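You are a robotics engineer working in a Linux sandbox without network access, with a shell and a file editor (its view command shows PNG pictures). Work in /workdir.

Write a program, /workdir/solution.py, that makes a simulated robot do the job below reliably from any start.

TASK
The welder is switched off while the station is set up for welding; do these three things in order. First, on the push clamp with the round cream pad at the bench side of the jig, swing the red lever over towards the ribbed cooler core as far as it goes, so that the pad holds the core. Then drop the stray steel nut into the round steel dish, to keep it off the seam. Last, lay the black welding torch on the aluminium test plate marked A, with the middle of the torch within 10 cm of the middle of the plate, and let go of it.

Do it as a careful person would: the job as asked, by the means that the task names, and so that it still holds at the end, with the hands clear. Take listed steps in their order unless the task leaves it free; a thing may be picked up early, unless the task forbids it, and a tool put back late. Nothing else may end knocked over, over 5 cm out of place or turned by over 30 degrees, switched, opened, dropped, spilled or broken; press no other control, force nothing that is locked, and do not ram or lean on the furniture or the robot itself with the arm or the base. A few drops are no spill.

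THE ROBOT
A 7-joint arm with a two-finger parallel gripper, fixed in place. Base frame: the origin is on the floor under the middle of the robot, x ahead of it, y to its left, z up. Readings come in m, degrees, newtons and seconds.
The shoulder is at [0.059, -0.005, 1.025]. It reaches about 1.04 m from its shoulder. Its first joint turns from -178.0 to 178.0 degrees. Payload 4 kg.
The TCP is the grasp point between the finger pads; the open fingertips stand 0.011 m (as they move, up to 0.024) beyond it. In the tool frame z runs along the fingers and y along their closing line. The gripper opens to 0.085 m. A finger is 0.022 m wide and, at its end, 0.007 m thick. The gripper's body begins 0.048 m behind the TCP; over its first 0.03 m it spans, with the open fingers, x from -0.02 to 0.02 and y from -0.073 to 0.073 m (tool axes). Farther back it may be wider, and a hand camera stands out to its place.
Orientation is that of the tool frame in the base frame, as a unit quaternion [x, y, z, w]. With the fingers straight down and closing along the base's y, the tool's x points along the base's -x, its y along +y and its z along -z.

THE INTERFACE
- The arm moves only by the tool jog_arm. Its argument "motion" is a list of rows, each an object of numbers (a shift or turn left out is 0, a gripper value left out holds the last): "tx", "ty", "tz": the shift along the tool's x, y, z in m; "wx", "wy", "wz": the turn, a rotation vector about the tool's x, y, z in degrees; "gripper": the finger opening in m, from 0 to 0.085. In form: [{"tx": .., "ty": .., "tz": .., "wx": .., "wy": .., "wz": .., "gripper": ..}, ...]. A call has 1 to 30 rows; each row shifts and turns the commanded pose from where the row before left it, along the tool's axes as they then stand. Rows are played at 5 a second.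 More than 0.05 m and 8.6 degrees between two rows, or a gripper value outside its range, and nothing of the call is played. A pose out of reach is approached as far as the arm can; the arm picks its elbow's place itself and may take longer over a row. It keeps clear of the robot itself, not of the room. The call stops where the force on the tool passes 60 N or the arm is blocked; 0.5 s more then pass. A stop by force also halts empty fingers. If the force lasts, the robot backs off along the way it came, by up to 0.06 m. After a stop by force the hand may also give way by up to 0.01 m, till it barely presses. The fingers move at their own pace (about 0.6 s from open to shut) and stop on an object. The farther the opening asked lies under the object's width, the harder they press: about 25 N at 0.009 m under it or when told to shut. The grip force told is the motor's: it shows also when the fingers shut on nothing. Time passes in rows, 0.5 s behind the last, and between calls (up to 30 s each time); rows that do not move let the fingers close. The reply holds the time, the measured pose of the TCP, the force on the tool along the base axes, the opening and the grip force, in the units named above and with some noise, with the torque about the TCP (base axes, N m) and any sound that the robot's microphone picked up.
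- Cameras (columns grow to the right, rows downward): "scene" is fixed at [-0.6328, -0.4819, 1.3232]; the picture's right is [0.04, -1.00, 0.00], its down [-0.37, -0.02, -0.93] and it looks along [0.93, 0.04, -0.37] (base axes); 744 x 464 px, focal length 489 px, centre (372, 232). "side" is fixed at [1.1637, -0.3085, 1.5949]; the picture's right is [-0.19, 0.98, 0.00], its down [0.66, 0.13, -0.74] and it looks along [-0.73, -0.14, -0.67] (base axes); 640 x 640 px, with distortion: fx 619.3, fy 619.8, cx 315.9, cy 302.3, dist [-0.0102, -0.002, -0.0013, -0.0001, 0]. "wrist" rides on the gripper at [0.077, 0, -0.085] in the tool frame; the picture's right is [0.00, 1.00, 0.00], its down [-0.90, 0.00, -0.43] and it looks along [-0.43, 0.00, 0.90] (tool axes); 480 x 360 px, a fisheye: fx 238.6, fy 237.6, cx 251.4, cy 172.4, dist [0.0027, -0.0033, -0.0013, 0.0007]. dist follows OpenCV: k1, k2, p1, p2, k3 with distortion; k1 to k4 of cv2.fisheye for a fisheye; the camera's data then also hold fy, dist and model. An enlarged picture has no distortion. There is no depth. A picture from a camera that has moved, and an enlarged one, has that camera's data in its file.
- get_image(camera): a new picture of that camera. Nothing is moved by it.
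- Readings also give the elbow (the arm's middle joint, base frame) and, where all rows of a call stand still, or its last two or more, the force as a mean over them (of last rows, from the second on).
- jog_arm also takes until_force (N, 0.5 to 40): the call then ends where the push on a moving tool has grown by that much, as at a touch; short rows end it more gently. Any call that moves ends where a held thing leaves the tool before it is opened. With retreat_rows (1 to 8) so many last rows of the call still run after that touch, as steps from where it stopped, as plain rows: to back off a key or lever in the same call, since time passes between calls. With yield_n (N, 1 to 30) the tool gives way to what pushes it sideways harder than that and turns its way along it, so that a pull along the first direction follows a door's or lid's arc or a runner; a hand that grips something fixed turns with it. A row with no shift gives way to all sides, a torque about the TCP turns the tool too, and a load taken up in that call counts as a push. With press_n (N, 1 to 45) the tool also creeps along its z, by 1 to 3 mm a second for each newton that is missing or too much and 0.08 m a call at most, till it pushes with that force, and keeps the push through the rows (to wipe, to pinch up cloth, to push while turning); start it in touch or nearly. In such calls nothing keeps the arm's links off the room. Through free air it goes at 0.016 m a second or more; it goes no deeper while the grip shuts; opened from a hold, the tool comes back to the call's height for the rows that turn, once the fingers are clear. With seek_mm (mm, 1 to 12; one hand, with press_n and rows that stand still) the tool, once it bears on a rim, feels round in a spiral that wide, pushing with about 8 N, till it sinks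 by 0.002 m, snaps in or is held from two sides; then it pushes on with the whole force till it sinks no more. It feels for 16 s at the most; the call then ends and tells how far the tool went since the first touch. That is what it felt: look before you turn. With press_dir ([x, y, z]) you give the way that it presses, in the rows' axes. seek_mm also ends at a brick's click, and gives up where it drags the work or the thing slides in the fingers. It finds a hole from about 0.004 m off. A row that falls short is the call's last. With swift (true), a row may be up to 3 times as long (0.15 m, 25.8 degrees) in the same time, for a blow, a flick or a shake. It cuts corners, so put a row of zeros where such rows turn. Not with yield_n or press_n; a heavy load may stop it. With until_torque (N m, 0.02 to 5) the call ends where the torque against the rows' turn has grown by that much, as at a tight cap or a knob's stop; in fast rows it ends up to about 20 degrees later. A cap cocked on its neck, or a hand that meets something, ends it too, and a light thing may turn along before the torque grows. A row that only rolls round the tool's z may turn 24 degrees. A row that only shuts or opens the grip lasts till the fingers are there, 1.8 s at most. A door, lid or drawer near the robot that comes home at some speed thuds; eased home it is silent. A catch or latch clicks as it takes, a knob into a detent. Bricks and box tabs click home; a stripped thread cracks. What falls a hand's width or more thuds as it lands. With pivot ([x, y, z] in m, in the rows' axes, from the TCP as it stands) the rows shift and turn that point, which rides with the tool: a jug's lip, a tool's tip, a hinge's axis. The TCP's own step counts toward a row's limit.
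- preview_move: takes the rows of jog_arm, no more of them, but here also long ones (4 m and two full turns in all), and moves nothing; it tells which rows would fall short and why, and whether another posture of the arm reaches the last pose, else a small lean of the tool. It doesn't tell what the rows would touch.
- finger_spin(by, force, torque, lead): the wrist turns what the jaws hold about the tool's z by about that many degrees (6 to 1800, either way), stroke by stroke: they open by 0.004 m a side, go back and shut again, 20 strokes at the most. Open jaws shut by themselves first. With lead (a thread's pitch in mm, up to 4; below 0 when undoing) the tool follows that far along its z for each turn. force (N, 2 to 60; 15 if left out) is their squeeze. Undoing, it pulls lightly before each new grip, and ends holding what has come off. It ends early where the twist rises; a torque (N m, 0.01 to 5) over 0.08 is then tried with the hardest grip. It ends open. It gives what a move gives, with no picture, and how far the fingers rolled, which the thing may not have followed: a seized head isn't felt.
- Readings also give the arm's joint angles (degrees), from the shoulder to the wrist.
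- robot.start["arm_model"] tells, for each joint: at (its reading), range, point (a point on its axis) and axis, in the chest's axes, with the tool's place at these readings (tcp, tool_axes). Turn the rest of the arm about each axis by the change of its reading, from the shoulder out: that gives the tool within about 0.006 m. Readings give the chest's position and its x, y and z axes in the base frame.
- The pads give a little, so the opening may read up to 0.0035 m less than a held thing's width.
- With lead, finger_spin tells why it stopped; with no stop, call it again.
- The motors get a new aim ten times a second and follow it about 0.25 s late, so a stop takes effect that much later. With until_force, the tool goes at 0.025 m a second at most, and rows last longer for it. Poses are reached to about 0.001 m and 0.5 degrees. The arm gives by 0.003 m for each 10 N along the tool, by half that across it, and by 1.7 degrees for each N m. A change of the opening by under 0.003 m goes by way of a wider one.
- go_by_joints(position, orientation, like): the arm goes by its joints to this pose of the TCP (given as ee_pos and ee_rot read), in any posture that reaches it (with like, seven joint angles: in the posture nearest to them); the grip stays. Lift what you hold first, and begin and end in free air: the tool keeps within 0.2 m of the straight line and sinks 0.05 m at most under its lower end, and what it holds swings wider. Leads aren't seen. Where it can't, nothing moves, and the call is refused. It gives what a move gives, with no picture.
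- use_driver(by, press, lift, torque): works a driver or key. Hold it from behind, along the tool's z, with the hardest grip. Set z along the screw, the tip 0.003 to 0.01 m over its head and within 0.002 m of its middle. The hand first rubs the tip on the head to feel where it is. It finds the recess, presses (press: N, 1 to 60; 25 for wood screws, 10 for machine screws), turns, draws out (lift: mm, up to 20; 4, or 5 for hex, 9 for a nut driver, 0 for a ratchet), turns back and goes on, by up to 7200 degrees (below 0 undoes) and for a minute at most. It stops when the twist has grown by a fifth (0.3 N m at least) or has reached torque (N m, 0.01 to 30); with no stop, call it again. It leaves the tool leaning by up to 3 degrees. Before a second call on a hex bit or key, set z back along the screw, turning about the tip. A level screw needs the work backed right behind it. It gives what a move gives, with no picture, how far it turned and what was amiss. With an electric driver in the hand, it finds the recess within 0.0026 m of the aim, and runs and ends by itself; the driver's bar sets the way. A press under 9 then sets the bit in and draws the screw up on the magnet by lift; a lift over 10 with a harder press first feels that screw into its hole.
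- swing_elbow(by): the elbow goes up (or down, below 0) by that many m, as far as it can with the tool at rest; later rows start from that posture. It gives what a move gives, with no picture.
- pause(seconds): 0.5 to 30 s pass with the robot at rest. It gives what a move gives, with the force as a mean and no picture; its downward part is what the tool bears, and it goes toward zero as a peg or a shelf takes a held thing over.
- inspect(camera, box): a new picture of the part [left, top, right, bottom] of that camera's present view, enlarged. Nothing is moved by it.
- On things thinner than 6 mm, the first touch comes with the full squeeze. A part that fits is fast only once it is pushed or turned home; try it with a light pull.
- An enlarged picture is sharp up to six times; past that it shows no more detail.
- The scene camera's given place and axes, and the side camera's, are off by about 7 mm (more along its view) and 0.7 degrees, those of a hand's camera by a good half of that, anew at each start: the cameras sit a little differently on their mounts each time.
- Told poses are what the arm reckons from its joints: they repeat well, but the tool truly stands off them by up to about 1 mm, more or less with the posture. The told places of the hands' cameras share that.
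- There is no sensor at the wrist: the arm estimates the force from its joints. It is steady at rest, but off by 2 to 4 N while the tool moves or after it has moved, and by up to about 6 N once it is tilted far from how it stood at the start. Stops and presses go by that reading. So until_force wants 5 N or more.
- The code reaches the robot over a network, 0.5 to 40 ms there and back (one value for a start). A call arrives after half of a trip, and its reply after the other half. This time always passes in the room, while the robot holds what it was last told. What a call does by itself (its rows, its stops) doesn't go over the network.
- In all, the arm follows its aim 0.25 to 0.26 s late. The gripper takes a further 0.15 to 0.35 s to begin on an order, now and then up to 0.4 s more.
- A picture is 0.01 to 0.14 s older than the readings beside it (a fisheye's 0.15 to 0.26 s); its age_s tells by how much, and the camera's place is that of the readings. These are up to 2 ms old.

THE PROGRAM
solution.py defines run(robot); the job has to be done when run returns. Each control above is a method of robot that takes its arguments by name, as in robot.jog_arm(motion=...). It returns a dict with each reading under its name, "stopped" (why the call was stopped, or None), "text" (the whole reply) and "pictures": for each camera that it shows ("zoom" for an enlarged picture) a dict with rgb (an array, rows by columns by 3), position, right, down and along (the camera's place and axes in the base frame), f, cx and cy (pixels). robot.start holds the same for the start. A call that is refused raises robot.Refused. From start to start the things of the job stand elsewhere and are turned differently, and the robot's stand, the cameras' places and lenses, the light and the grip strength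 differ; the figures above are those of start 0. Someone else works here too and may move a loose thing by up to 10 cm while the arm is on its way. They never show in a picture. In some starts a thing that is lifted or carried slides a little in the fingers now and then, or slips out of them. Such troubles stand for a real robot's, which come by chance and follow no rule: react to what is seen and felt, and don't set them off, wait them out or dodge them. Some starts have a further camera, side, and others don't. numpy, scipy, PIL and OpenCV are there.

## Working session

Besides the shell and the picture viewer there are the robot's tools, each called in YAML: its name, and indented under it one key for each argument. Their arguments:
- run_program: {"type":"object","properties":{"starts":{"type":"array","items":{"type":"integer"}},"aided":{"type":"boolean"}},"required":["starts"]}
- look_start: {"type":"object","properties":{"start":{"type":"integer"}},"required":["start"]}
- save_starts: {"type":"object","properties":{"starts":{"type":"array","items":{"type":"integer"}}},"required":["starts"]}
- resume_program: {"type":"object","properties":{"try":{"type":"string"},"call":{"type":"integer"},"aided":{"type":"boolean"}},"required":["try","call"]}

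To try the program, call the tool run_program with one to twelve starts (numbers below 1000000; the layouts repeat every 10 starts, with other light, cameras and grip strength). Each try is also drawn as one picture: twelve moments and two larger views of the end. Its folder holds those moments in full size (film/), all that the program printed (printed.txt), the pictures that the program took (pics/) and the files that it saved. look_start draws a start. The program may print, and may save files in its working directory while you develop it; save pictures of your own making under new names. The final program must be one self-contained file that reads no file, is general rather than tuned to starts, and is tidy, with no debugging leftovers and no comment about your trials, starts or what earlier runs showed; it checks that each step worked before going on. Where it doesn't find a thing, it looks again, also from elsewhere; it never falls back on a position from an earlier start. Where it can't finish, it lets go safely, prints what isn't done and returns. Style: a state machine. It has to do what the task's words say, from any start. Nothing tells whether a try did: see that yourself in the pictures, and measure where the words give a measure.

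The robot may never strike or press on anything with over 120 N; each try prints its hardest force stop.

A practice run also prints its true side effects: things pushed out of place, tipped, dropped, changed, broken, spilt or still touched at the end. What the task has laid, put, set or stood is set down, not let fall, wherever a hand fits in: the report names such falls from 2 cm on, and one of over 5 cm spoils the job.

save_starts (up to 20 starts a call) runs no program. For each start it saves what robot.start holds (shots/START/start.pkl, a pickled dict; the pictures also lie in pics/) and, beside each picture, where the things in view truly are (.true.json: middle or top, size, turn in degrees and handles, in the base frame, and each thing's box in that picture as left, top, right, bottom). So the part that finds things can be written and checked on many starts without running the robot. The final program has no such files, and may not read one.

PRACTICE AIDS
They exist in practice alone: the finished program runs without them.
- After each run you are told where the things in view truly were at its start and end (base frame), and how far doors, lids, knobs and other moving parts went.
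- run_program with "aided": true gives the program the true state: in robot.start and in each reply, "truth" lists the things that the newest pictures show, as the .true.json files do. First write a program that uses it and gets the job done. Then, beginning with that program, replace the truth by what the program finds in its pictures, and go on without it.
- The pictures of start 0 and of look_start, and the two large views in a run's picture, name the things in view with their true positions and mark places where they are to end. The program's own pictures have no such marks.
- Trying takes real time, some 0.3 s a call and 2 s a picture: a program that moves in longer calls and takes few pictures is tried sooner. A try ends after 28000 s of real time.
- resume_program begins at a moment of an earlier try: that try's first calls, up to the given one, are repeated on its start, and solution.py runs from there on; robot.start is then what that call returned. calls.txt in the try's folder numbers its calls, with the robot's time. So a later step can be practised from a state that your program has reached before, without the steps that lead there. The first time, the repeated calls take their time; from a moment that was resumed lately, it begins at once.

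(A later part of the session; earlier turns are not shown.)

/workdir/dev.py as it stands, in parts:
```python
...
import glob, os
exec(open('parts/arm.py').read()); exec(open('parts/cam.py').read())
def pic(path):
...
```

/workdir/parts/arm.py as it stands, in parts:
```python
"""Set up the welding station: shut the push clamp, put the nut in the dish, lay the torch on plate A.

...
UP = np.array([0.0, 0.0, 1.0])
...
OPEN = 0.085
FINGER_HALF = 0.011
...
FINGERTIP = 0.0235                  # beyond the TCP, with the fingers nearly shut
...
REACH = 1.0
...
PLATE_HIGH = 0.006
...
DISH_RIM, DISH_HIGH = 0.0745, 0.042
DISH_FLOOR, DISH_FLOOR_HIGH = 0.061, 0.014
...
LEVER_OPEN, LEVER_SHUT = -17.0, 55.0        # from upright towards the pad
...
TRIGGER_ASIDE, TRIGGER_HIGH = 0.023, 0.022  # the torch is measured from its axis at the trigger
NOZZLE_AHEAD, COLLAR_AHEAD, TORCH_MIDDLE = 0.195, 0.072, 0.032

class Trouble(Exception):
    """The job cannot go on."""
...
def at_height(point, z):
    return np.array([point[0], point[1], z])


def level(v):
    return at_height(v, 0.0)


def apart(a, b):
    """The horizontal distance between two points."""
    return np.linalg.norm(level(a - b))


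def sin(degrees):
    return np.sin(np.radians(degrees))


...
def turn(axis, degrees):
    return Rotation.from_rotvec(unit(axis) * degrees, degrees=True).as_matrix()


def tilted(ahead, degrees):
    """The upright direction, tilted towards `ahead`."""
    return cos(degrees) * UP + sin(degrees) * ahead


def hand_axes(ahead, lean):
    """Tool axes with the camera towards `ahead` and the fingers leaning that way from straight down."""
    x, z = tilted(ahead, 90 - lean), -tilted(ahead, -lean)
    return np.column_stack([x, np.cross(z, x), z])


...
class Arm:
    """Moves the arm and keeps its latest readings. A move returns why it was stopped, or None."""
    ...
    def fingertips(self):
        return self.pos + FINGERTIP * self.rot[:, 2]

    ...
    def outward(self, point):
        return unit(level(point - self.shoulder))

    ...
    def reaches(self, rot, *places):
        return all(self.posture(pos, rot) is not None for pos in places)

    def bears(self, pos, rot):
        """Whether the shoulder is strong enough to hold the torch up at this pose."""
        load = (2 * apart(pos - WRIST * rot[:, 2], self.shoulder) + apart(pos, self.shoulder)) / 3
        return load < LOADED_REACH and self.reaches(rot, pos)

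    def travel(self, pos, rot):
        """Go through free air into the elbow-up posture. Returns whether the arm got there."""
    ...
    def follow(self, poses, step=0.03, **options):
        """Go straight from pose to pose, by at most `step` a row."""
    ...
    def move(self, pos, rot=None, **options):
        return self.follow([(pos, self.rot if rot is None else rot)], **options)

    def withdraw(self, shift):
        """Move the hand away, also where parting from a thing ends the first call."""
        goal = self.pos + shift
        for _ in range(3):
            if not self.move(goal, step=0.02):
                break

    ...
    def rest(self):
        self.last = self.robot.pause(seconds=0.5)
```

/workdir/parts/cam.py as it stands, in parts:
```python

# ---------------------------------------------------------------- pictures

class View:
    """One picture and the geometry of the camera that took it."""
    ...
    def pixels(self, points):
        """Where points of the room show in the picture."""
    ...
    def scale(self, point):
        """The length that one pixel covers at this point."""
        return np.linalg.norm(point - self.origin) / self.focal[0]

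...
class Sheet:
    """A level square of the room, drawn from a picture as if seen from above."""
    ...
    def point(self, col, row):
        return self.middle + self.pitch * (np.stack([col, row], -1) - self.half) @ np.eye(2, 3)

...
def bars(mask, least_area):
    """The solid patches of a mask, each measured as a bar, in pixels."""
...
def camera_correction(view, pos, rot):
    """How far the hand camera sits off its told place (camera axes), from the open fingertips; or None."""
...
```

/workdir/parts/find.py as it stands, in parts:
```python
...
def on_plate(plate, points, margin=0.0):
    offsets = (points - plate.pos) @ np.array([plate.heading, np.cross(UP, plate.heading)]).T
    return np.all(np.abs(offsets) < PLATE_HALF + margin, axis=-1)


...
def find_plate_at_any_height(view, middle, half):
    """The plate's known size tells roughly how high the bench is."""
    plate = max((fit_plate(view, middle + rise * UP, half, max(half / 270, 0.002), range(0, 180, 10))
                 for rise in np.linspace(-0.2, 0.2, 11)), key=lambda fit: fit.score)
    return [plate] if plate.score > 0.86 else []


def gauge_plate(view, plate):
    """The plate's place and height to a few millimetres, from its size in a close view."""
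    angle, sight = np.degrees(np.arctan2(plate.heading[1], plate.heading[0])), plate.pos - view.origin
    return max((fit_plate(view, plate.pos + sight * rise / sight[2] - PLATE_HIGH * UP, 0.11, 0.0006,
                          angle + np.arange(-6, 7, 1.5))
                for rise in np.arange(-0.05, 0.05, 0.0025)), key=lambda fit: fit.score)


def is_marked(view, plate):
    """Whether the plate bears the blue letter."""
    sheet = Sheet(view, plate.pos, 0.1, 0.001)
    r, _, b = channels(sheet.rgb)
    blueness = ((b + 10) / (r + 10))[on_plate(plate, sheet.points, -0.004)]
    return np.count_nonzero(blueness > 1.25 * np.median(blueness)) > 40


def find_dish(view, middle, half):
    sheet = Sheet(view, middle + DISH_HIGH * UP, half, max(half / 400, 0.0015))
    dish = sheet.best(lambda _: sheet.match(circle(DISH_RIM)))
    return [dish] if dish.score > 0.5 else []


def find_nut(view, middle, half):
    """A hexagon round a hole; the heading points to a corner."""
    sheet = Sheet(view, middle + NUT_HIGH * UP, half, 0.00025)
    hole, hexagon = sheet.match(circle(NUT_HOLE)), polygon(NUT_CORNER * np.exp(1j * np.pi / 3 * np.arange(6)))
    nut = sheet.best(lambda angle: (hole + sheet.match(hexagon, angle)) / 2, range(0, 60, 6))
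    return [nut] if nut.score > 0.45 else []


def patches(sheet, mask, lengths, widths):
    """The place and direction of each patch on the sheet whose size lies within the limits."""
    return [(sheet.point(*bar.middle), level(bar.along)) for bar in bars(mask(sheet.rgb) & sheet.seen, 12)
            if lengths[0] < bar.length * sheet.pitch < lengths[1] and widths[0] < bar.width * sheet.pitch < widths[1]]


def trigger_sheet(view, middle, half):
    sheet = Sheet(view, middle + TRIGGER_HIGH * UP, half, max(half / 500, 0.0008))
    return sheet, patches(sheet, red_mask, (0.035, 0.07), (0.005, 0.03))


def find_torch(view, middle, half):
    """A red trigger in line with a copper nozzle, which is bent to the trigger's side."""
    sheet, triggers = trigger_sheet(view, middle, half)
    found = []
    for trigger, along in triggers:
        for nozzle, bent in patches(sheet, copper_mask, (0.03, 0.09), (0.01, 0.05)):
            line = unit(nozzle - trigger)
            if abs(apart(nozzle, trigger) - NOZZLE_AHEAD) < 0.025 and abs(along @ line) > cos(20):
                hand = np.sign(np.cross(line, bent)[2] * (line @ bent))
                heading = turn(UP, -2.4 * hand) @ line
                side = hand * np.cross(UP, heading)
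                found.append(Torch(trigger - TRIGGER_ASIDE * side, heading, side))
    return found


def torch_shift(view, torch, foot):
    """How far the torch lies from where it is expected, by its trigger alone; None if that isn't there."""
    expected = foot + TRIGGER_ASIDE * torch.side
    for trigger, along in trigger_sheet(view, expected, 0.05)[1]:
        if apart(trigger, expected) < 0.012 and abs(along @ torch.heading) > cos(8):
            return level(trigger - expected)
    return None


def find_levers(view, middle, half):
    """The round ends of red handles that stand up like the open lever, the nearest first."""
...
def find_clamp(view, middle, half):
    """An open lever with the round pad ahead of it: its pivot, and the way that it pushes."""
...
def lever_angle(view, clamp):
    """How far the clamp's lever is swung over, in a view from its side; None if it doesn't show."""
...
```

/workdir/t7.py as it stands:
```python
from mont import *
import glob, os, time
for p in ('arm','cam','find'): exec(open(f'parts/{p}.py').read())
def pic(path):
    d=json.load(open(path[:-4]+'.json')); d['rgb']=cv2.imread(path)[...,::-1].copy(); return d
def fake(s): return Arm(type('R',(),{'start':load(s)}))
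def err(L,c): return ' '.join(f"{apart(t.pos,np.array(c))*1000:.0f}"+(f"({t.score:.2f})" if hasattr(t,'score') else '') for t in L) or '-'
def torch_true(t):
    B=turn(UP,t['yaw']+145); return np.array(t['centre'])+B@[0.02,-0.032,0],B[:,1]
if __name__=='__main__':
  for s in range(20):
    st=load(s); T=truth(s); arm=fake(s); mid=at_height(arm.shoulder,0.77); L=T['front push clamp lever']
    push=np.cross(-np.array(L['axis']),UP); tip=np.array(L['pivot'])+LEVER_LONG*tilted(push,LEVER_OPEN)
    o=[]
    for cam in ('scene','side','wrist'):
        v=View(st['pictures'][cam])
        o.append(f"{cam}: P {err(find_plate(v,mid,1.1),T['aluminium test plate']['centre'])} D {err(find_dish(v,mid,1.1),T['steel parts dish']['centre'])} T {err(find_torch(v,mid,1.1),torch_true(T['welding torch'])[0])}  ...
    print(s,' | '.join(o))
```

View /workdir/v/a.png

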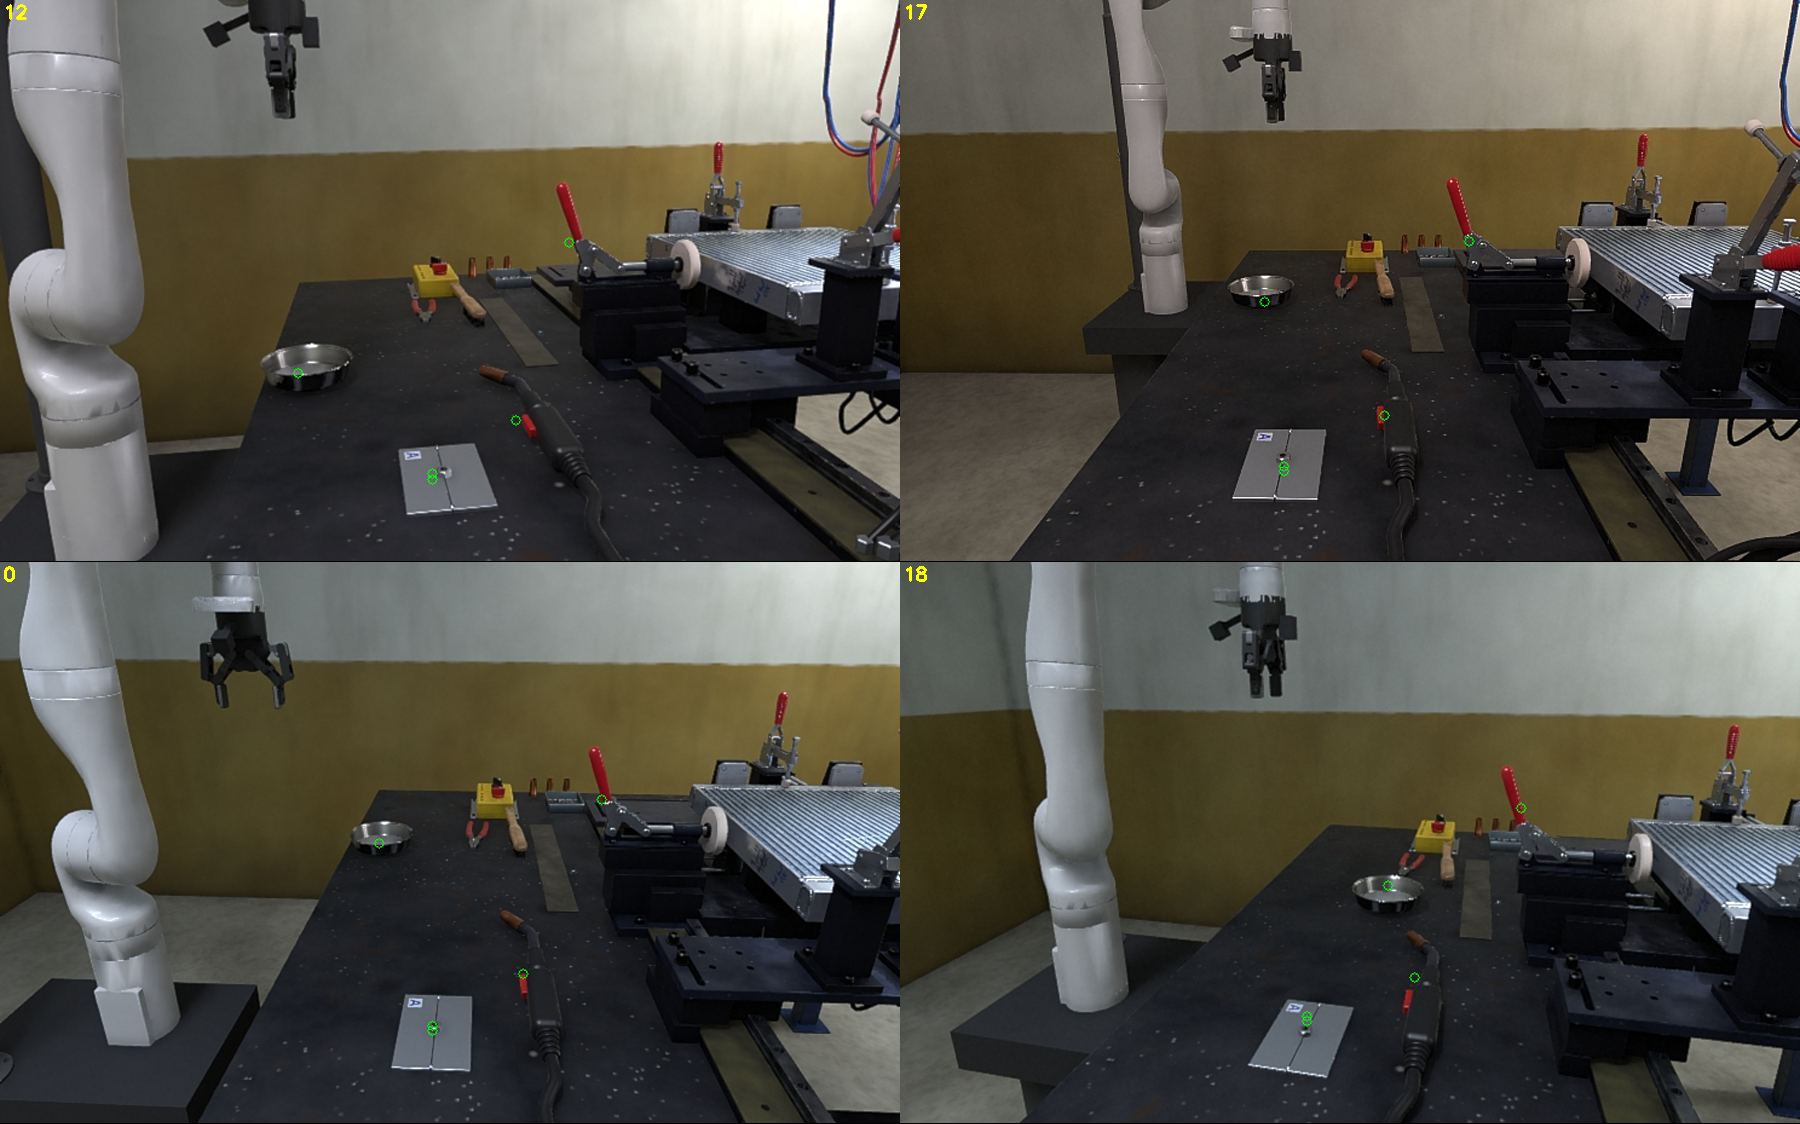

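```bash
cd /workdir && python - <<'EOF'
s=open('parts/find.py').read()
s=s.replace("max(half / 400, 0.0015)","max(half / 220, 0.0015)")
old=s[s.index("def patches("):s.index("def find_torch(")]
new='''def patches(view, middle, half, mask, length, width):
    """The place and direction of each patch of a colour and size at the trigger's height."""
    sheet, found = Sheet(view, middle + TRIGGER_HIGH * UP, half, max(half / 500, 0.0008)), []
    for bar in bars(mask(sheet.rgb) & sheet.seen, 12):
        pos, size = sheet.point(*bar.middle), sheet.pitch * np.array([bar.length, bar.width])
        smear = 0.008 + 0.022 * apart(pos, view.origin) / (view.origin[2] - pos[2])
        if np.all((size > [0.65 * length, 0.5 * width]) & (size < [length + smear, width + smear])):
            found.append((pos, level(bar.along)))
    return found


'''
s=s.replace(old,new)
s=s.replace('''    sheet, triggers = trigger_sheet(view, middle, half)
    found = []
    for trigger, along in triggers:
        for nozzle, bent in patches(sheet, copper_mask, (0.03, 0.09), (0.01, 0.05)):
''','''    nozzles, found = patches(view, middle, half, copper_mask, *NOZZLE_SIZE), []
    for trigger, along in patches(view, middle, half, red_mask, *TRIGGER_SIZE):
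        for nozzle, bent in nozzles:
''')
s=s.replace("in trigger_sheet(view, expected, 0.05)[1]:","in patches(view, expected, 0.05, red_mask, *TRIGGER_SIZE):")
open('parts/find.py','w').write(s)
s=open('parts/arm.py').read()
s=s.replace("NOZZLE_AHEAD, COLLAR_AHEAD","TRIGGER_SIZE, NOZZLE_SIZE = (0.047, 0.011), (0.058, 0.022)\nNOZZLE_AHEAD, COLLAR_AHEAD")
open('parts/arm.py','w').write(s)
EOF
cat > parts/job.py <<'EOF'


# ---------------------------------------------------------------- looking

class Eyes:
    """Takes pictures, and brings the hand camera to where it sees a thing well."""

    def __init__(self, robot, arm):
        self.robot, self.arm = robot, arm
        self.fixed = [name for name in robot.start["pictures"] if name != "wrist"]
        self.lens = View(robot.start["pictures"]["wrist"])
        self.start_pos, self.start_rot = arm.pos, arm.rot
        self.mount = (self.lens.origin - arm.pos) @ arm.rot
        self.correction = None

    def hand_picture(self, box=None):
        if box is None:
            return self.robot.get_image(camera="wrist")["pictures"]["wrist"]
        return self.robot.inspect(camera="wrist", box=box)["pictures"]["zoom"]

    def box(self, point, half):
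        """The square of the hand camera's picture that covers `half` to each side of a point."""
        as_at_start = self.start_pos + self.start_rot @ (self.arm.rot.T @ (point - self.arm.pos))
        size = min(2 * half / self.lens.scale(as_at_start), self.lens.size.min())
        corner = np.clip(self.lens.pixels(as_at_start) - size / 2, 0, self.lens.size - size)
        return [int(v) for v in np.r_[corner, corner + size]]

    def hand_view(self, point=None, half=None):
        """The hand camera's view, enlarged round a point if one is given."""
        self.arm.rest()
        if self.correction is None and self.arm.width > OPEN - 0.002:
            fingers = View(self.hand_picture(self.box(self.arm.pos, 0.063)))
            self.correction = camera_correction(fingers, self.arm.pos, self.arm.rot)
        picture = self.hand_picture(None if point is None else self.box(point, half))
        return View(picture) if self.correction is None else View(picture, self.correction)

    def face(self, point, distance=0.42, slant=0, ahead=None):
        """Put the hand camera `distance` from a point, as near to `slant` off the vertical as it gets."""
        ahead = self.arm.outward(point) if ahead is None else ahead
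        for angle in sorted(range(-40, 60, 5), key=lambda angle: abs(angle - slant - 1)):
            rot = hand_axes(ahead, angle + 9)
            if self.arm.travel(point + distance * tilted(ahead, -angle) - rot @ self.mount, rot):
                return True
        return False

    def overviews(self, bench):
        """Wide views, each with the middle and half of its field: from here, then from all round."""
        foot = at_height(self.arm.shoulder, bench)
        for name in self.fixed:
            yield View(self.robot.get_image(camera=name)["pictures"][name]), foot, REACH + 0.1
        yield self.hand_view(), at_height(self.arm.pos, bench), 0.6
        here = self.arm.outward(self.arm.pos)
        ways = [turn(UP, angle)[:, 0] for angle in range(-120, 121, 40)]
        for way in sorted(ways, key=lambda way: -way @ here):
            if self.face(foot + 0.6 * way, 0.55, 20):
                yield self.hand_view(), foot + 0.6 * way, 0.5


# ---------------------------------------------------------------- the job

class Job:
    """The state machine. Each state does one thing, checks it and returns the state that comes next."""

    VISITS = 8
    NUT_OPENING = 0.04
    NUT_CARRY = 0.065
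    TORCH_GRIP_HIGH = 0.029
    TORCH_LIFT = 0.02

    def __init__(self, robot):
        self.robot, self.arm = robot, Arm(robot)
        self.eyes = Eyes(robot, self.arm)
        self.bench = self.arm.shoulder[2] - 0.25    # the middle of the search for it
        self.clamp = self.plate = self.nut = self.dish = self.torch = self.hold = None
        self.holding = False
        self.to_do = ["shut the push clamp", "drop the nut into the dish", "lay the torch on plate A"]

    def run(self):
        state, visits = self.survey, Counter()
        try:
            while state:
                visits[state] += 1
                if visits[state] > self.VISITS:
                    raise Trouble(f"'{state.__name__}' was tried {self.VISITS} times")
                state = state()
            print("Done: the clamp is shut, the nut is in the dish and the torch lies on plate A.")
        except (Trouble, self.robot.Refused) as trouble:
            self.let_go()
            print(f"Stopped, as {trouble}. Not done: {'; '.join(self.to_do)}.")

    def let_go(self):
        arm = self.arm
        if self.holding:
            arm.move(arm.pos + (self.bench - arm.fingertips[2]) * UP, step=0.003, until_force=8)
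            self.release(min(arm.width + 0.025, OPEN))
        if arm.fingertips[2] < self.bench + 0.15:
            arm.withdraw(0.12 * UP)

    def release(self, opening):
        self.arm.grip(opening)
        self.holding = False

    def holds(self, least, most):
        self.holding = least < self.arm.width < most
        return self.holding

    def support(self, point):
        """The point of the dish's floor, the plate or the bench that lies under this one."""
        if self.dish and apart(point, self.dish.pos) < DISH_FLOOR:
            return at_height(point, self.bench + DISH_FLOOR_HIGH)
        return at_height(point, self.bench + PLATE_HIGH * on_plate(self.plate, point))

    def clues(self, finder, last=None):
        """Places to look at: where the thing was last seen, then wherever wide views seem to show it."""
        if last:
            yield last.pos
        for view, middle, half in self.eyes.overviews(self.bench):
            yield from (thing.pos for thing in finder(view, middle, half)[:3]
                        if apart(thing.pos, self.arm.shoulder) < REACH)

    def locate(self, name, finder, half, last=None):
        """Find a thing on the bench in a close look from above."""
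        for clue in self.clues(finder, last):
            spot = at_height(clue, self.bench)
            for slant in (0, 25):
                if self.eyes.face(spot, slant=slant):
                    for thing in finder(self.eyes.hand_view(spot, half), spot, half + 0.05):
                        return thing
        raise Trouble(f"the {name} was not found")

    # The plate gives the bench's height.

    def survey(self):
        self.arm.grip(OPEN)
        for clue in self.clues(find_plate_at_any_height):
            if self.eyes.face(clue):
                for rough in find_plate_at_any_height(self.eyes.hand_view(clue, 0.2), clue, 0.25):
                    view = self.eyes.hand_view(rough.pos, 0.11)
                    plate = gauge_plate(view, rough)
                    if plate.score > 0.8 and is_marked(view, plate):
                        self.plate, self.bench = plate, plate.pos[2] - PLATE_HIGH
                        return self.seek_clamp
        raise Trouble("plate A was not found")

    # Step 1: the clamp.

    def seek_clamp(self):
        for clue in self.clues(find_levers):
            for swing in (0, -25, 25):
                if self.eyes.face(clue, 0.33, 45, turn(UP, swing) @ self.arm.outward(clue)):
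                    levers = find_levers(self.eyes.hand_view(), at_height(clue, self.bench), 0.25)
                    if not levers:
                        break
                    clue = levers[0].pos
                    for self.clamp in find_clamp(self.eyes.hand_view(clue, 0.13), at_height(clue, self.bench), 0.05):
                        return self.push_lever
        raise Trouble("the push clamp with the round pad was not found")

    def push_lever(self):
        """The nearly shut fingertips form a notch that leads the lever along its arc to its stop."""
        arm, pivot, way = self.arm, self.clamp.pos, self.clamp.heading

        def on_arc(angle, rot):
            return pivot + 0.118 * tilted(way, angle) - 0.01 * tilted(way, angle + 90) - FINGERTIP * rot[:, 2]

        for lean in (45, 40, 50, 35, 55, 30):
            rot = hand_axes(way, lean)
            behind = on_arc(LEVER_OPEN, rot) - 0.05 * way
            if arm.reaches(rot, on_arc(LEVER_SHUT + 10, rot)) and arm.travel(behind, rot):
                break
        else:
            raise Trouble("the lever is out of reach")
        arm.grip(0.011)
        swing = [(on_arc(angle, rot), rot) for angle in np.linspace(LEVER_OPEN, LEVER_SHUT - 20, 9)]
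        finish = [(on_arc(angle, rot), rot) for angle in np.linspace(LEVER_SHUT - 15, LEVER_SHUT + 20, 8)]
        at_stop = not arm.follow(swing, step=0.005, until_force=25) and arm.follow(finish, step=0.003, until_force=36)
        arm.withdraw(-0.1 * rot[:, 2])
        arm.grip(OPEN)
        return self.check_lever if at_stop else self.seek_clamp

    def check_lever(self):
        pivot, way = self.clamp.pos, self.clamp.heading
        middle = pivot + 0.1 * tilted(way, LEVER_SHUT - 20)
        near_side = 1 if np.cross(way, self.arm.outward(pivot))[2] > 0 else -1
        for swing in (55, 35, -35):
            if self.eyes.face(middle, 0.36, 35, turn(UP, near_side * swing) @ way):
                angle = lever_angle(self.eyes.hand_view(middle, 0.12), self.clamp)
                if angle is not None:
                    if angle < LEVER_SHUT - 9:
                        return self.push_lever
                    self.to_do.pop(0)
                    return self.seek_dish
        raise Trouble("the lever could not be seen after the push")

    # Step 2: the nut.

    def seek_dish(self):
        self.dish = self.locate("dish", find_dish, 0.19, self.dish)
        return self.seek_nut

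    def search_nut(self, spot, rings):
        """Look for the nut in enlarged pictures, in rings round a spot and from two slants."""
        steps = sorted(np.ndindex(2 * rings + 1, 2 * rings + 1), key=lambda step: np.hypot(*np.subtract(step, rings)))
        for slant in (0, 20):
            if self.eyes.face(self.support(spot), 0.38, slant):
                for step in steps:
                    tile = self.support(spot + 0.09 * level(np.subtract(step, rings)))
                    for nut in find_nut(self.eyes.hand_view(tile, 0.06), tile, 0.065):
                        return nut
        return None

    def seek_nut(self):
        self.plate = self.locate("plate", find_plate, 0.2, self.plate)
        last = (self.nut or self.plate).pos
        self.nut = self.search_nut(last, 1) or self.search_nut(self.dish.pos, 0) or self.search_nut(last, 3)
        if not self.nut:
            raise Trouble("the nut was not found")
        return self.check_nut if apart(self.nut.pos, self.dish.pos) < DISH_FLOOR else self.grip_nut

    def nut_grips(self, foot):
        """Poses with the fingertips on the nut's support, to either side of two flats; the best first."""
        def drawback(ahead):
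            fingers = [foot + side * 0.025 * np.cross(UP, ahead) for side in (-1, 1)]
            return max(self.support(finger)[2] > foot[2] for finger in fingers), -ahead @ self.arm.outward(foot)

        for ahead in sorted((turn(UP, angle) @ self.nut.heading for angle in range(0, 360, 60)), key=drawback):
            for lean in (0, 10, 20, 30, 40, -10, -20):
                rot = hand_axes(ahead, lean)
                yield foot + FINGER_HALF * (abs(sin(lean)) * UP + sin(lean) * ahead) - FINGERTIP * rot[:, 2], rot

    def grip_nut(self):
        arm, foot = self.arm, self.support(self.nut.pos)
        for pos, rot in self.nut_grips(foot):
            if arm.reaches(rot, pos - 0.01 * UP) and arm.travel(pos + 0.07 * UP, rot):
                break
        else:
            raise Trouble("the nut is out of reach")
        seen = find_nut(self.eyes.hand_view(foot, 0.035), foot, 0.035)
        if not seen:
            return self.seek_nut
        self.nut = seen[0]
        if apart(self.nut.pos, foot) > 0.01:
            return self.grip_nut
        pos = pos + level(self.nut.pos - foot)
        arm.grip(self.NUT_OPENING)
        if not arm.move(pos + 0.016 * UP, rot, step=0.005, until_force=12):
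            arm.move(pos - 0.015 * UP, rot, step=0.002, until_force=6)
        if abs(arm.pos[2] - pos[2]) < 0.014:
            arm.move(arm.pos + 0.0025 * UP)
            arm.grip(0.0)
        if self.holds(0.006, 0.023):
            return self.carry_nut
        self.release(self.NUT_OPENING)
        return self.lose_nut

    def lose_nut(self):
        self.nut = self.nut._replace(pos=self.arm.fingertips)
        self.arm.withdraw((self.bench + 0.14 - self.arm.fingertips[2]) * UP)
        self.release(OPEN)
        return self.seek_nut

    def carry_nut(self):
        """Carry the nut low, so that it cannot fall far, and see that the dish is still there."""
        arm, over = self.arm, at_height(self.dish.pos, self.bench + self.NUT_CARRY)
        for lean in (10, 20, 30, 0, -10, 40):
            rot = hand_axes(arm.outward(over), lean)
            pos = over - FINGERTIP * rot[:, 2]
            if arm.reaches(rot, pos, pos - 0.05 * UP):
                break
        else:
            raise Trouble("the dish is out of reach")
        stopped = arm.follow([(at_height(arm.pos, pos[2]), arm.rot), (pos, rot)], step=0.02)
        if stopped:
            arm.grip(0.0)
        if not self.holds(0.006, 0.023):
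            return self.lose_nut
        if stopped:
            return self.carry_nut
        seen = find_dish(self.eyes.hand_view(), at_height(over, self.bench), 0.22)
        if not seen:
            self.dish = self.dish._replace(pos=next(self.clues(find_dish), self.dish.pos))
            return self.carry_nut
        self.dish = seen[0]
        return self.drop_nut if apart(self.dish.pos, over) < 0.02 else self.carry_nut

    def drop_nut(self):
        arm = self.arm
        start = arm.pos
        arm.move(arm.pos + self.support(self.dish.pos) + 0.012 * UP - arm.fingertips, step=0.004, until_force=10)
        if arm.fingertips[2] > self.bench + DISH_HIGH - 0.003 and self.holds(0.006, 0.023):
            arm.withdraw(start - arm.pos)
            return self.carry_nut
        self.release(self.NUT_OPENING)
        arm.withdraw(0.11 * UP)
        arm.grip(OPEN)
        return self.check_nut

    def check_nut(self):
        self.dish = self.locate("dish", find_dish, 0.19, self.dish)
        self.nut = self.search_nut(self.dish.pos, 0) or self.nut._replace(pos=self.dish.pos, score=0)
        if not self.nut.score or apart(self.nut.pos, self.dish.pos) > DISH_FLOOR:
            return self.seek_nut
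        self.to_do.pop(0)
        return self.seek_torch

    # Step 3: the torch.

    def seek_torch(self):
        self.plate = self.locate("plate", find_plate, 0.2, self.plate)
        self.torch = self.locate("torch", find_torch, 0.3, self.torch)
        return self.grip_torch

    def torch_grips(self, torch, collar=False):
        """Poses that hold the torch clear of its trigger, the most upright first."""
        foot = self.support(torch.pos)
        for lean in range(0, 46, 5):
            for ahead in (torch.heading, -torch.heading):
                if ahead @ self.arm.outward(foot) > -0.35:
                    along = COLLAR_AHEAD if collar else -0.044 - 0.00025 * lean
                    yield foot + along * torch.heading + self.TORCH_GRIP_HIGH * UP, hand_axes(ahead, lean)

    def laying_pose(self, torch, pos, rot):
        """Where the hand at this grip has to go, so that the torch's weight is on the plate; or None."""
        foot = self.support(torch.pos)
        for angle, nearer in sorted(np.ndindex(7, 3), key=lambda case: abs(case[0] - 3) + case[1]):
            swing = turn(UP, 12 * (angle - 3))
            goal = self.support(self.plate.pos - 0.012 * nearer * self.arm.outward(self.plate.pos))
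            neck = [goal + ahead * swing @ torch.heading + 0.03 * swing @ torch.side for ahead in (0.1, 0.16, 0.22)]
            pose = goal + swing @ (pos - foot), swing @ rot
            if (min(apart(point, self.dish.pos) for point in neck) > DISH_RIM + 0.03
                    and self.arm.bears(pose[0] + self.TORCH_LIFT * UP, pose[1])):
                return pose
        return None

    def lifting_grip(self, torch):
        """A grip in which the arm can lift the torch and lay it on the plate, or None."""
        for pos, rot in self.torch_grips(torch):
            if self.arm.bears(pos, rot) and self.laying_pose(torch, pos, rot):
                return pos, rot
        return None

    def take_torch(self, pos, rot, least, most):
        """Come to this grip, see that the torch is still there, and shut the fingers on it."""
        arm = self.arm
        if not arm.travel(pos - 0.12 * rot[:, 2], rot):
            return False
        foot = self.support(self.torch.pos)
        shift = torch_shift(self.eyes.hand_view(foot + TRIGGER_HIGH * UP, 0.08), self.torch, foot)
        if shift is None:
            return False
        self.torch = self.torch._replace(pos=self.torch.pos + shift)
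        arm.move(pos + shift - 0.075 * rot[:, 2], rot)
        if not arm.move(pos + shift, rot, step=0.005, until_force=12):
            arm.grip(0.0)
        if not self.holds(least, most):
            self.leave_torch()
        return self.holding

    def leave_torch(self):
        self.release(0.08)
        self.arm.withdraw(-0.13 * self.arm.rot[:, 2])
        self.arm.grip(OPEN)

    def grip_torch(self):
        grip = self.lifting_grip(self.torch)
        if not grip:
            return self.draw_torch
        return self.lay_torch if self.take_torch(*grip, 0.034, 0.05) else self.seek_torch

    def draw_torch(self):
        """The torch is too far out to lift: slide it closer along its own line, by its collar."""
        arm, torch = self.arm, self.torch
        inward = -torch.heading * np.sign(torch.heading @ arm.outward(torch.pos))
        grip = next((pose for pose in self.torch_grips(torch, collar=True)
                     if arm.reaches(pose[1], pose[0], pose[0] - 0.12 * pose[1][:, 2])), None)
        way = next((way for way in np.arange(0.03, 0.3, 0.03)
                    if self.lifting_grip(torch._replace(pos=torch.pos + way * inward))), None)
        if grip is None or way is None:
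            raise Trouble("the torch or the plate is too far away to lift the one onto the other")
        if self.take_torch(*grip, 0.02, 0.038):
            arm.move(arm.pos + (way + 0.03) * inward + 0.002 * UP, step=0.01)
            self.torch = torch._replace(pos=torch.pos + level(arm.pos - grip[0]))
            self.leave_torch()
        return self.seek_torch

    def lay_torch(self):
        """Carry the torch just clear of the plate's edge and lower it till the plate takes its weight."""
        arm, grip = self.arm, self.arm.pos
        pos, rot = self.laying_pose(self.torch, grip, arm.rot) or (grip, arm.rot)
        height = max(grip[2], pos[2] - PLATE_HIGH) + self.TORCH_LIFT
        if not arm.move(at_height(grip, height), step=0.004) and arm.pos[2] > height - 0.008:
            arm.move(at_height(pos, height), rot, step=0.01)
        if self.holds(0.02, 0.05):
            arm.move(at_height(arm.pos, self.bench + self.TORCH_GRIP_HIGH - 0.006), step=0.002, until_force=10)
        self.torch = self.torch._replace(pos=self.torch.pos + level(arm.pos - grip))
        self.leave_torch()
        return self.check_torch

    def check_torch(self):
        self.plate = self.locate("plate", find_plate, 0.2, self.plate)
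        self.torch = self.locate("torch", find_torch, 0.3, self.torch)
        middle = self.torch.pos + TORCH_MIDDLE * self.torch.heading + TRIGGER_ASIDE * self.torch.side
        if not on_plate(self.plate, self.torch.pos, -0.012) or apart(middle, self.plate.pos) > 0.08:
            return self.grip_torch
        self.to_do.pop(0)
        return None


def run(robot):
    Job(robot).run()
EOF
cat > parts/debug.py <<'EOF'


# ================= development only
import time as _time, functools as _ft, traceback as _tb
_LOG=open('log.txt','w'); _TR={}
def _log(*a):
    _LOG.write(' '.join(str(x) for x in a)+'\n'); _LOG.flush()
def _f(x):
    if isinstance(x,(Thing,Torch)): return '('+' '.join(_f(v) for v in x)+')'
    if isinstance(x,(list,tuple)): return '['+' '.join(_f(v) for v in x)+']'
    if isinstance(x,np.ndarray): return str(np.round(x,4).tolist()).replace(' ','')
    if isinstance(x,(float,np.floating)): return f'{x:.3f}'
    return str(x)
class _Robot:
    def __init__(s,r): s.r=r; s.start=r.start; s.Refused=r.Refused; s.n=0
    def __getattr__(s,name):
        def call(**k):
            t=_time.time()
            try: o=getattr(s.r,name)(**k)
            except s.r.Refused as e:
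                _log('      REFUSED',name,str(e)[:200]); raise
            s.n+=1
            for th in o.get('truth',[]) or []: _TR[th['name']]=th
            if 'ee_pos' in o and name!='pause':
                extra=[l for l in o['text'].split('\n') if 'heard' in l or 'out of reach' in l]
                _log(f'      #{s.n}',name[:5],'t',o['clock'],'p',o['ee_pos'],'F',o['contact_force'],'w',o['grip_width'],'q',[round(v) for v in o['joint angles']],o['stopped'] or '',*extra,f'rt{_time.time()-t:.1f}')
            elif name!='pause': _log(f'      #{s.n}',name,k,f'rt{_time.time()-t:.1f}')
            return o
        return call
def _wrapf(name):
    g=globals()[name]
    @_ft.wraps(g)
    def w(*a,**k):
        t=_time.time(); o=g(*a,**k); _log('    ',name,'->',_f(o),f'ct{_time.time()-t:.1f}'); return o
    globals()[name]=w
for _n in 'find_plate find_plate_at_any_height gauge_plate is_marked find_dish find_nut find_torch torch_shift find_levers find_clamp lever_angle camera_correction'.split(): _wrapf(_n)
_SEQ=[]
def _wraps(name):
    g=getattr(Job,name)
    @_ft.wraps(g)
    def w(self):
        _log('STATE',name,'t',self.arm.last.get('clock'),'bench',_f(self.bench)); _SEQ.append(name)
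        o=g(self)
        if _TR: _log('   truth',*[f"{n.split()[-1]} {t.get('now',t['centre'])} {t.get('yaw','')}" for n,t in _TR.items()])
        return o
    setattr(Job,name,w)
for _n in [n for n in vars(Job) if n=='survey' or n.split('_')[0] in ('seek','push','check','grip','lose','carry','drop','draw','lay')]: _wraps(_n)
def run(robot):
    try: Job(_Robot(robot)).run()
    except Exception: _log(_tb.format_exc()); print(_tb.format_exc()[-600:])
    print(' '.join(_SEQ))
EOF
cat > build.sh <<'EOF'
#!/bin/sh
cd /workdir
cat parts/arm.py parts/cam.py parts/find.py parts/job.py > solution.py
[ "$1" = debug ] && cat parts/debug.py >> solution.py
python -c "import ast;ast.parse(open('solution.py').read())" && wc -l solution.py
EOF
chmod +x build.sh && ./build.sh debug && python t7.py | sed 's/ | wrist.*//'
```

```text
962 solution.py
0 scene: P 3(0.91) D 28(0.61) T 3 L 26(-0.78) | side: P 34(0.91) D 9(0.72) T 31 L 30(-0.76) 567(-1.00)
1 scene: P 23(0.94) D 11(0.77) T - L 8(-0.77) | side: P 7(0.93) D 2(0.85) T 9 L 5(-0.76)
2 scene: P 12(0.93) D 59(0.67) T 11 L 10(-0.73) 524(-0.90) | side: P 8(0.93) D 8(0.73) T 10 L 202(-0.64) 10(-0.73)
3 scene: P 5(0.92) D 12(0.77) T 4 L 14(-0.73) | side: P 13(0.93) D 18(0.89) T 17 L 18(-0.72)
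4 scene: P 37(0.93) D 34(0.82) T 33 L 23(-0.67) | side: P 13(0.93) D 14(0.79) T 11 L 11(-0.69)
5 scene: P 17(0.90) D 662(0.69) T - L 156(-0.86) | side: P 9(0.93) D 5(0.85) T - L 7(-0.74)
6 scene: P 2(0.93) D 13(0.85) T 3 L 4(-0.74) 505(-0.91) | side: P 13(0.93) D 12(0.90) T 7 L 6(-0.74)
7 scene: P 2(0.93) D 5(0.85) T 2 L 3(-0.70) | side: P 5(0.93) D 7(0.87) T 6 L 241(-0.48) 214(-0.50) 5(-0.70)
8 scene: P 1(0.91) D 16(0.67) T 2 L 29(-0.71) | side: P 10(0.93) D 3(0.86) T 6 L 3(-0.69) 505(-0.91)
9 scene: P 8(0.93) D 11(0.83) T 10 L 3(-0.70) | side: P 2(0.93) D 10(0.85) T 3 L 12(-0.69)
10 scene: P 15(0.92) D 23(0.65) T 14 L 30(-0.78) | side: P 10(0.93) D 51(0.56) T 9 L 3(-0.76) 452(-0.96)
11 scene: P 6(0.91) D 8(0.78) T 4 L 5(-0.76) | side: P 9(0.94) D 11(0.84) T 10 L 9(-0.75)
12 scene: P 13(0.90) D 19(0.56) T 16 L 178(-0.89) | side: P 11(0.93) D 14(0.59) T 13 L 16(-0.73)
13 scene: P 8(0.93) D 23(0.85) T 10 L 13(-0.74) | side: P 9(0.93) D 5(0.68) T 2 L 2(-0.74) 487(-1.02)
14 scene: P 6(0.92) D 13(0.70) T 4 L 21(-0.70) | side: P 13(0.93) D 5(0.85) T - L 8(-0.69)
15 scene: P 5(0.92) D 28(0.85) T 16 L 44(-0.73) | side: P 3(0.93) D 14(0.84) T 7 L 166(-0.58) 140(-0.61) 8(-0.74)
16 scene: P 7(0.93) D 11(0.85) T 5 L 5(-0.74) | side: P 12(0.93) D 3(0.75) T 9 L 7(-0.74) 506(-0.91)
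17 scene: P 15(0.88) D 78(0.52) T 24 L 169(-0.65) | side: P 31(0.93) D 16(0.78) T 25 L 467(-0.50) 17(-0.69)
18 scene: P 32(0.92) D 59(0.77) T 37 L 103(-0.65) | side: P 1(0.93) D 4(0.76) T - L 1(-0.69)
19 scene: P 4(0.93) D 6(0.89) T 7 L 5(-0.69) | side: P 10(0.93) D 6(0.86) T - L 8(-0.70)
```

run_program:
  starts: [2]
  aided: true

```text
start 2: the program ran to its end; ended at 173 s after 104 calls; force stops 0; side effects: none; picture: runs/008_start2/film.png
truly, at the start (base frame, m): front push clamp lever middle [0.712, 0.393, 0.997], turned to 72.0 degrees (shut 0.0, open 72.0); nut middle [0.43, 0.03, 0.78], turned -90.0 degrees; steel parts dish middle [0.247, 0.381, 0.791], turned -80.0 degrees; welding torch middle [0.562, 0.149, 0.788], turned -145.0 degrees; aluminium test plate middle [0.43, 0.03, 0.773], turned -90.0 degrees
truly, at the end (base frame, m): front push clamp lever middle [0.777, 0.393, 0.969], turned to -0.0 degrees (shut 0.0, open 72.0); nut middle [0.245, 0.385, 0.788], turned -55.0 degrees; steel parts dish middle [0.247, 0.381, 0.791], turned -80.0 degrees; welding torch middle [0.399, 0.059, 0.794], turned -144.0 degrees; aluminium test plate middle [0.43, 0.03, 0.773], turned -90.0 degrees; torch trigger middle [0.395, 0.027, 0.794], slid to -0.0 (shut 0.0, open 0.005); gas nozzle middle [0.384, 0.222, 0.794], turned -144.0 degrees; abrasive sponge middle [0.27, -0.25, 0.786]
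truly, parts that move: front push clamp lever turns from 0 (shut) to 72 (open) degrees: 72 at the start, -0 to 72 on the way, -0 at the end; torch trigger slides from 0 (shut) to 5 (open) mm: -0 at the start, -0 to -0 on the way, -0 at the end; front push clamp link turns from 0 (shut) to 36 (open) degrees: 36.2 at the start, -0 to 36.2 on the way, -0 at the end; front right clamp bar turns from 0 (shut) to 116 (open) degrees: 116.2 at the start, 116.2 to 116.2 on the way, 116.2 at the end; front right clamp lever turns from 0 (shut) to 70 (open) degrees: 70 at the start, 70 to 70 on the way, 70 at the end; middle right clamp lever turns from 0 (shut) to 70 (open) degrees: -0 at the start, -0 to -0 on the way, -0 at the end; middle right clamp bar turns from 0 (shut) to 116 (open) degrees: 0 at the start, 0 to 0 on the way, 0 at the end; front push clamp plunger slides from 0 (shut) to 35 (open) mm: 34.5 at the start, 0.7 to 34.5 on the way, 0.7 at the end
Done: the clamp is shut, the nut is in the dish and the torch lies on plate A.
survey seek_clamp push_lever check_lever seek_dish seek_nut grip_nut carry_nut carry_nut drop_nut check_nut seek_torch grip_torch lay_torch check_torch
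```

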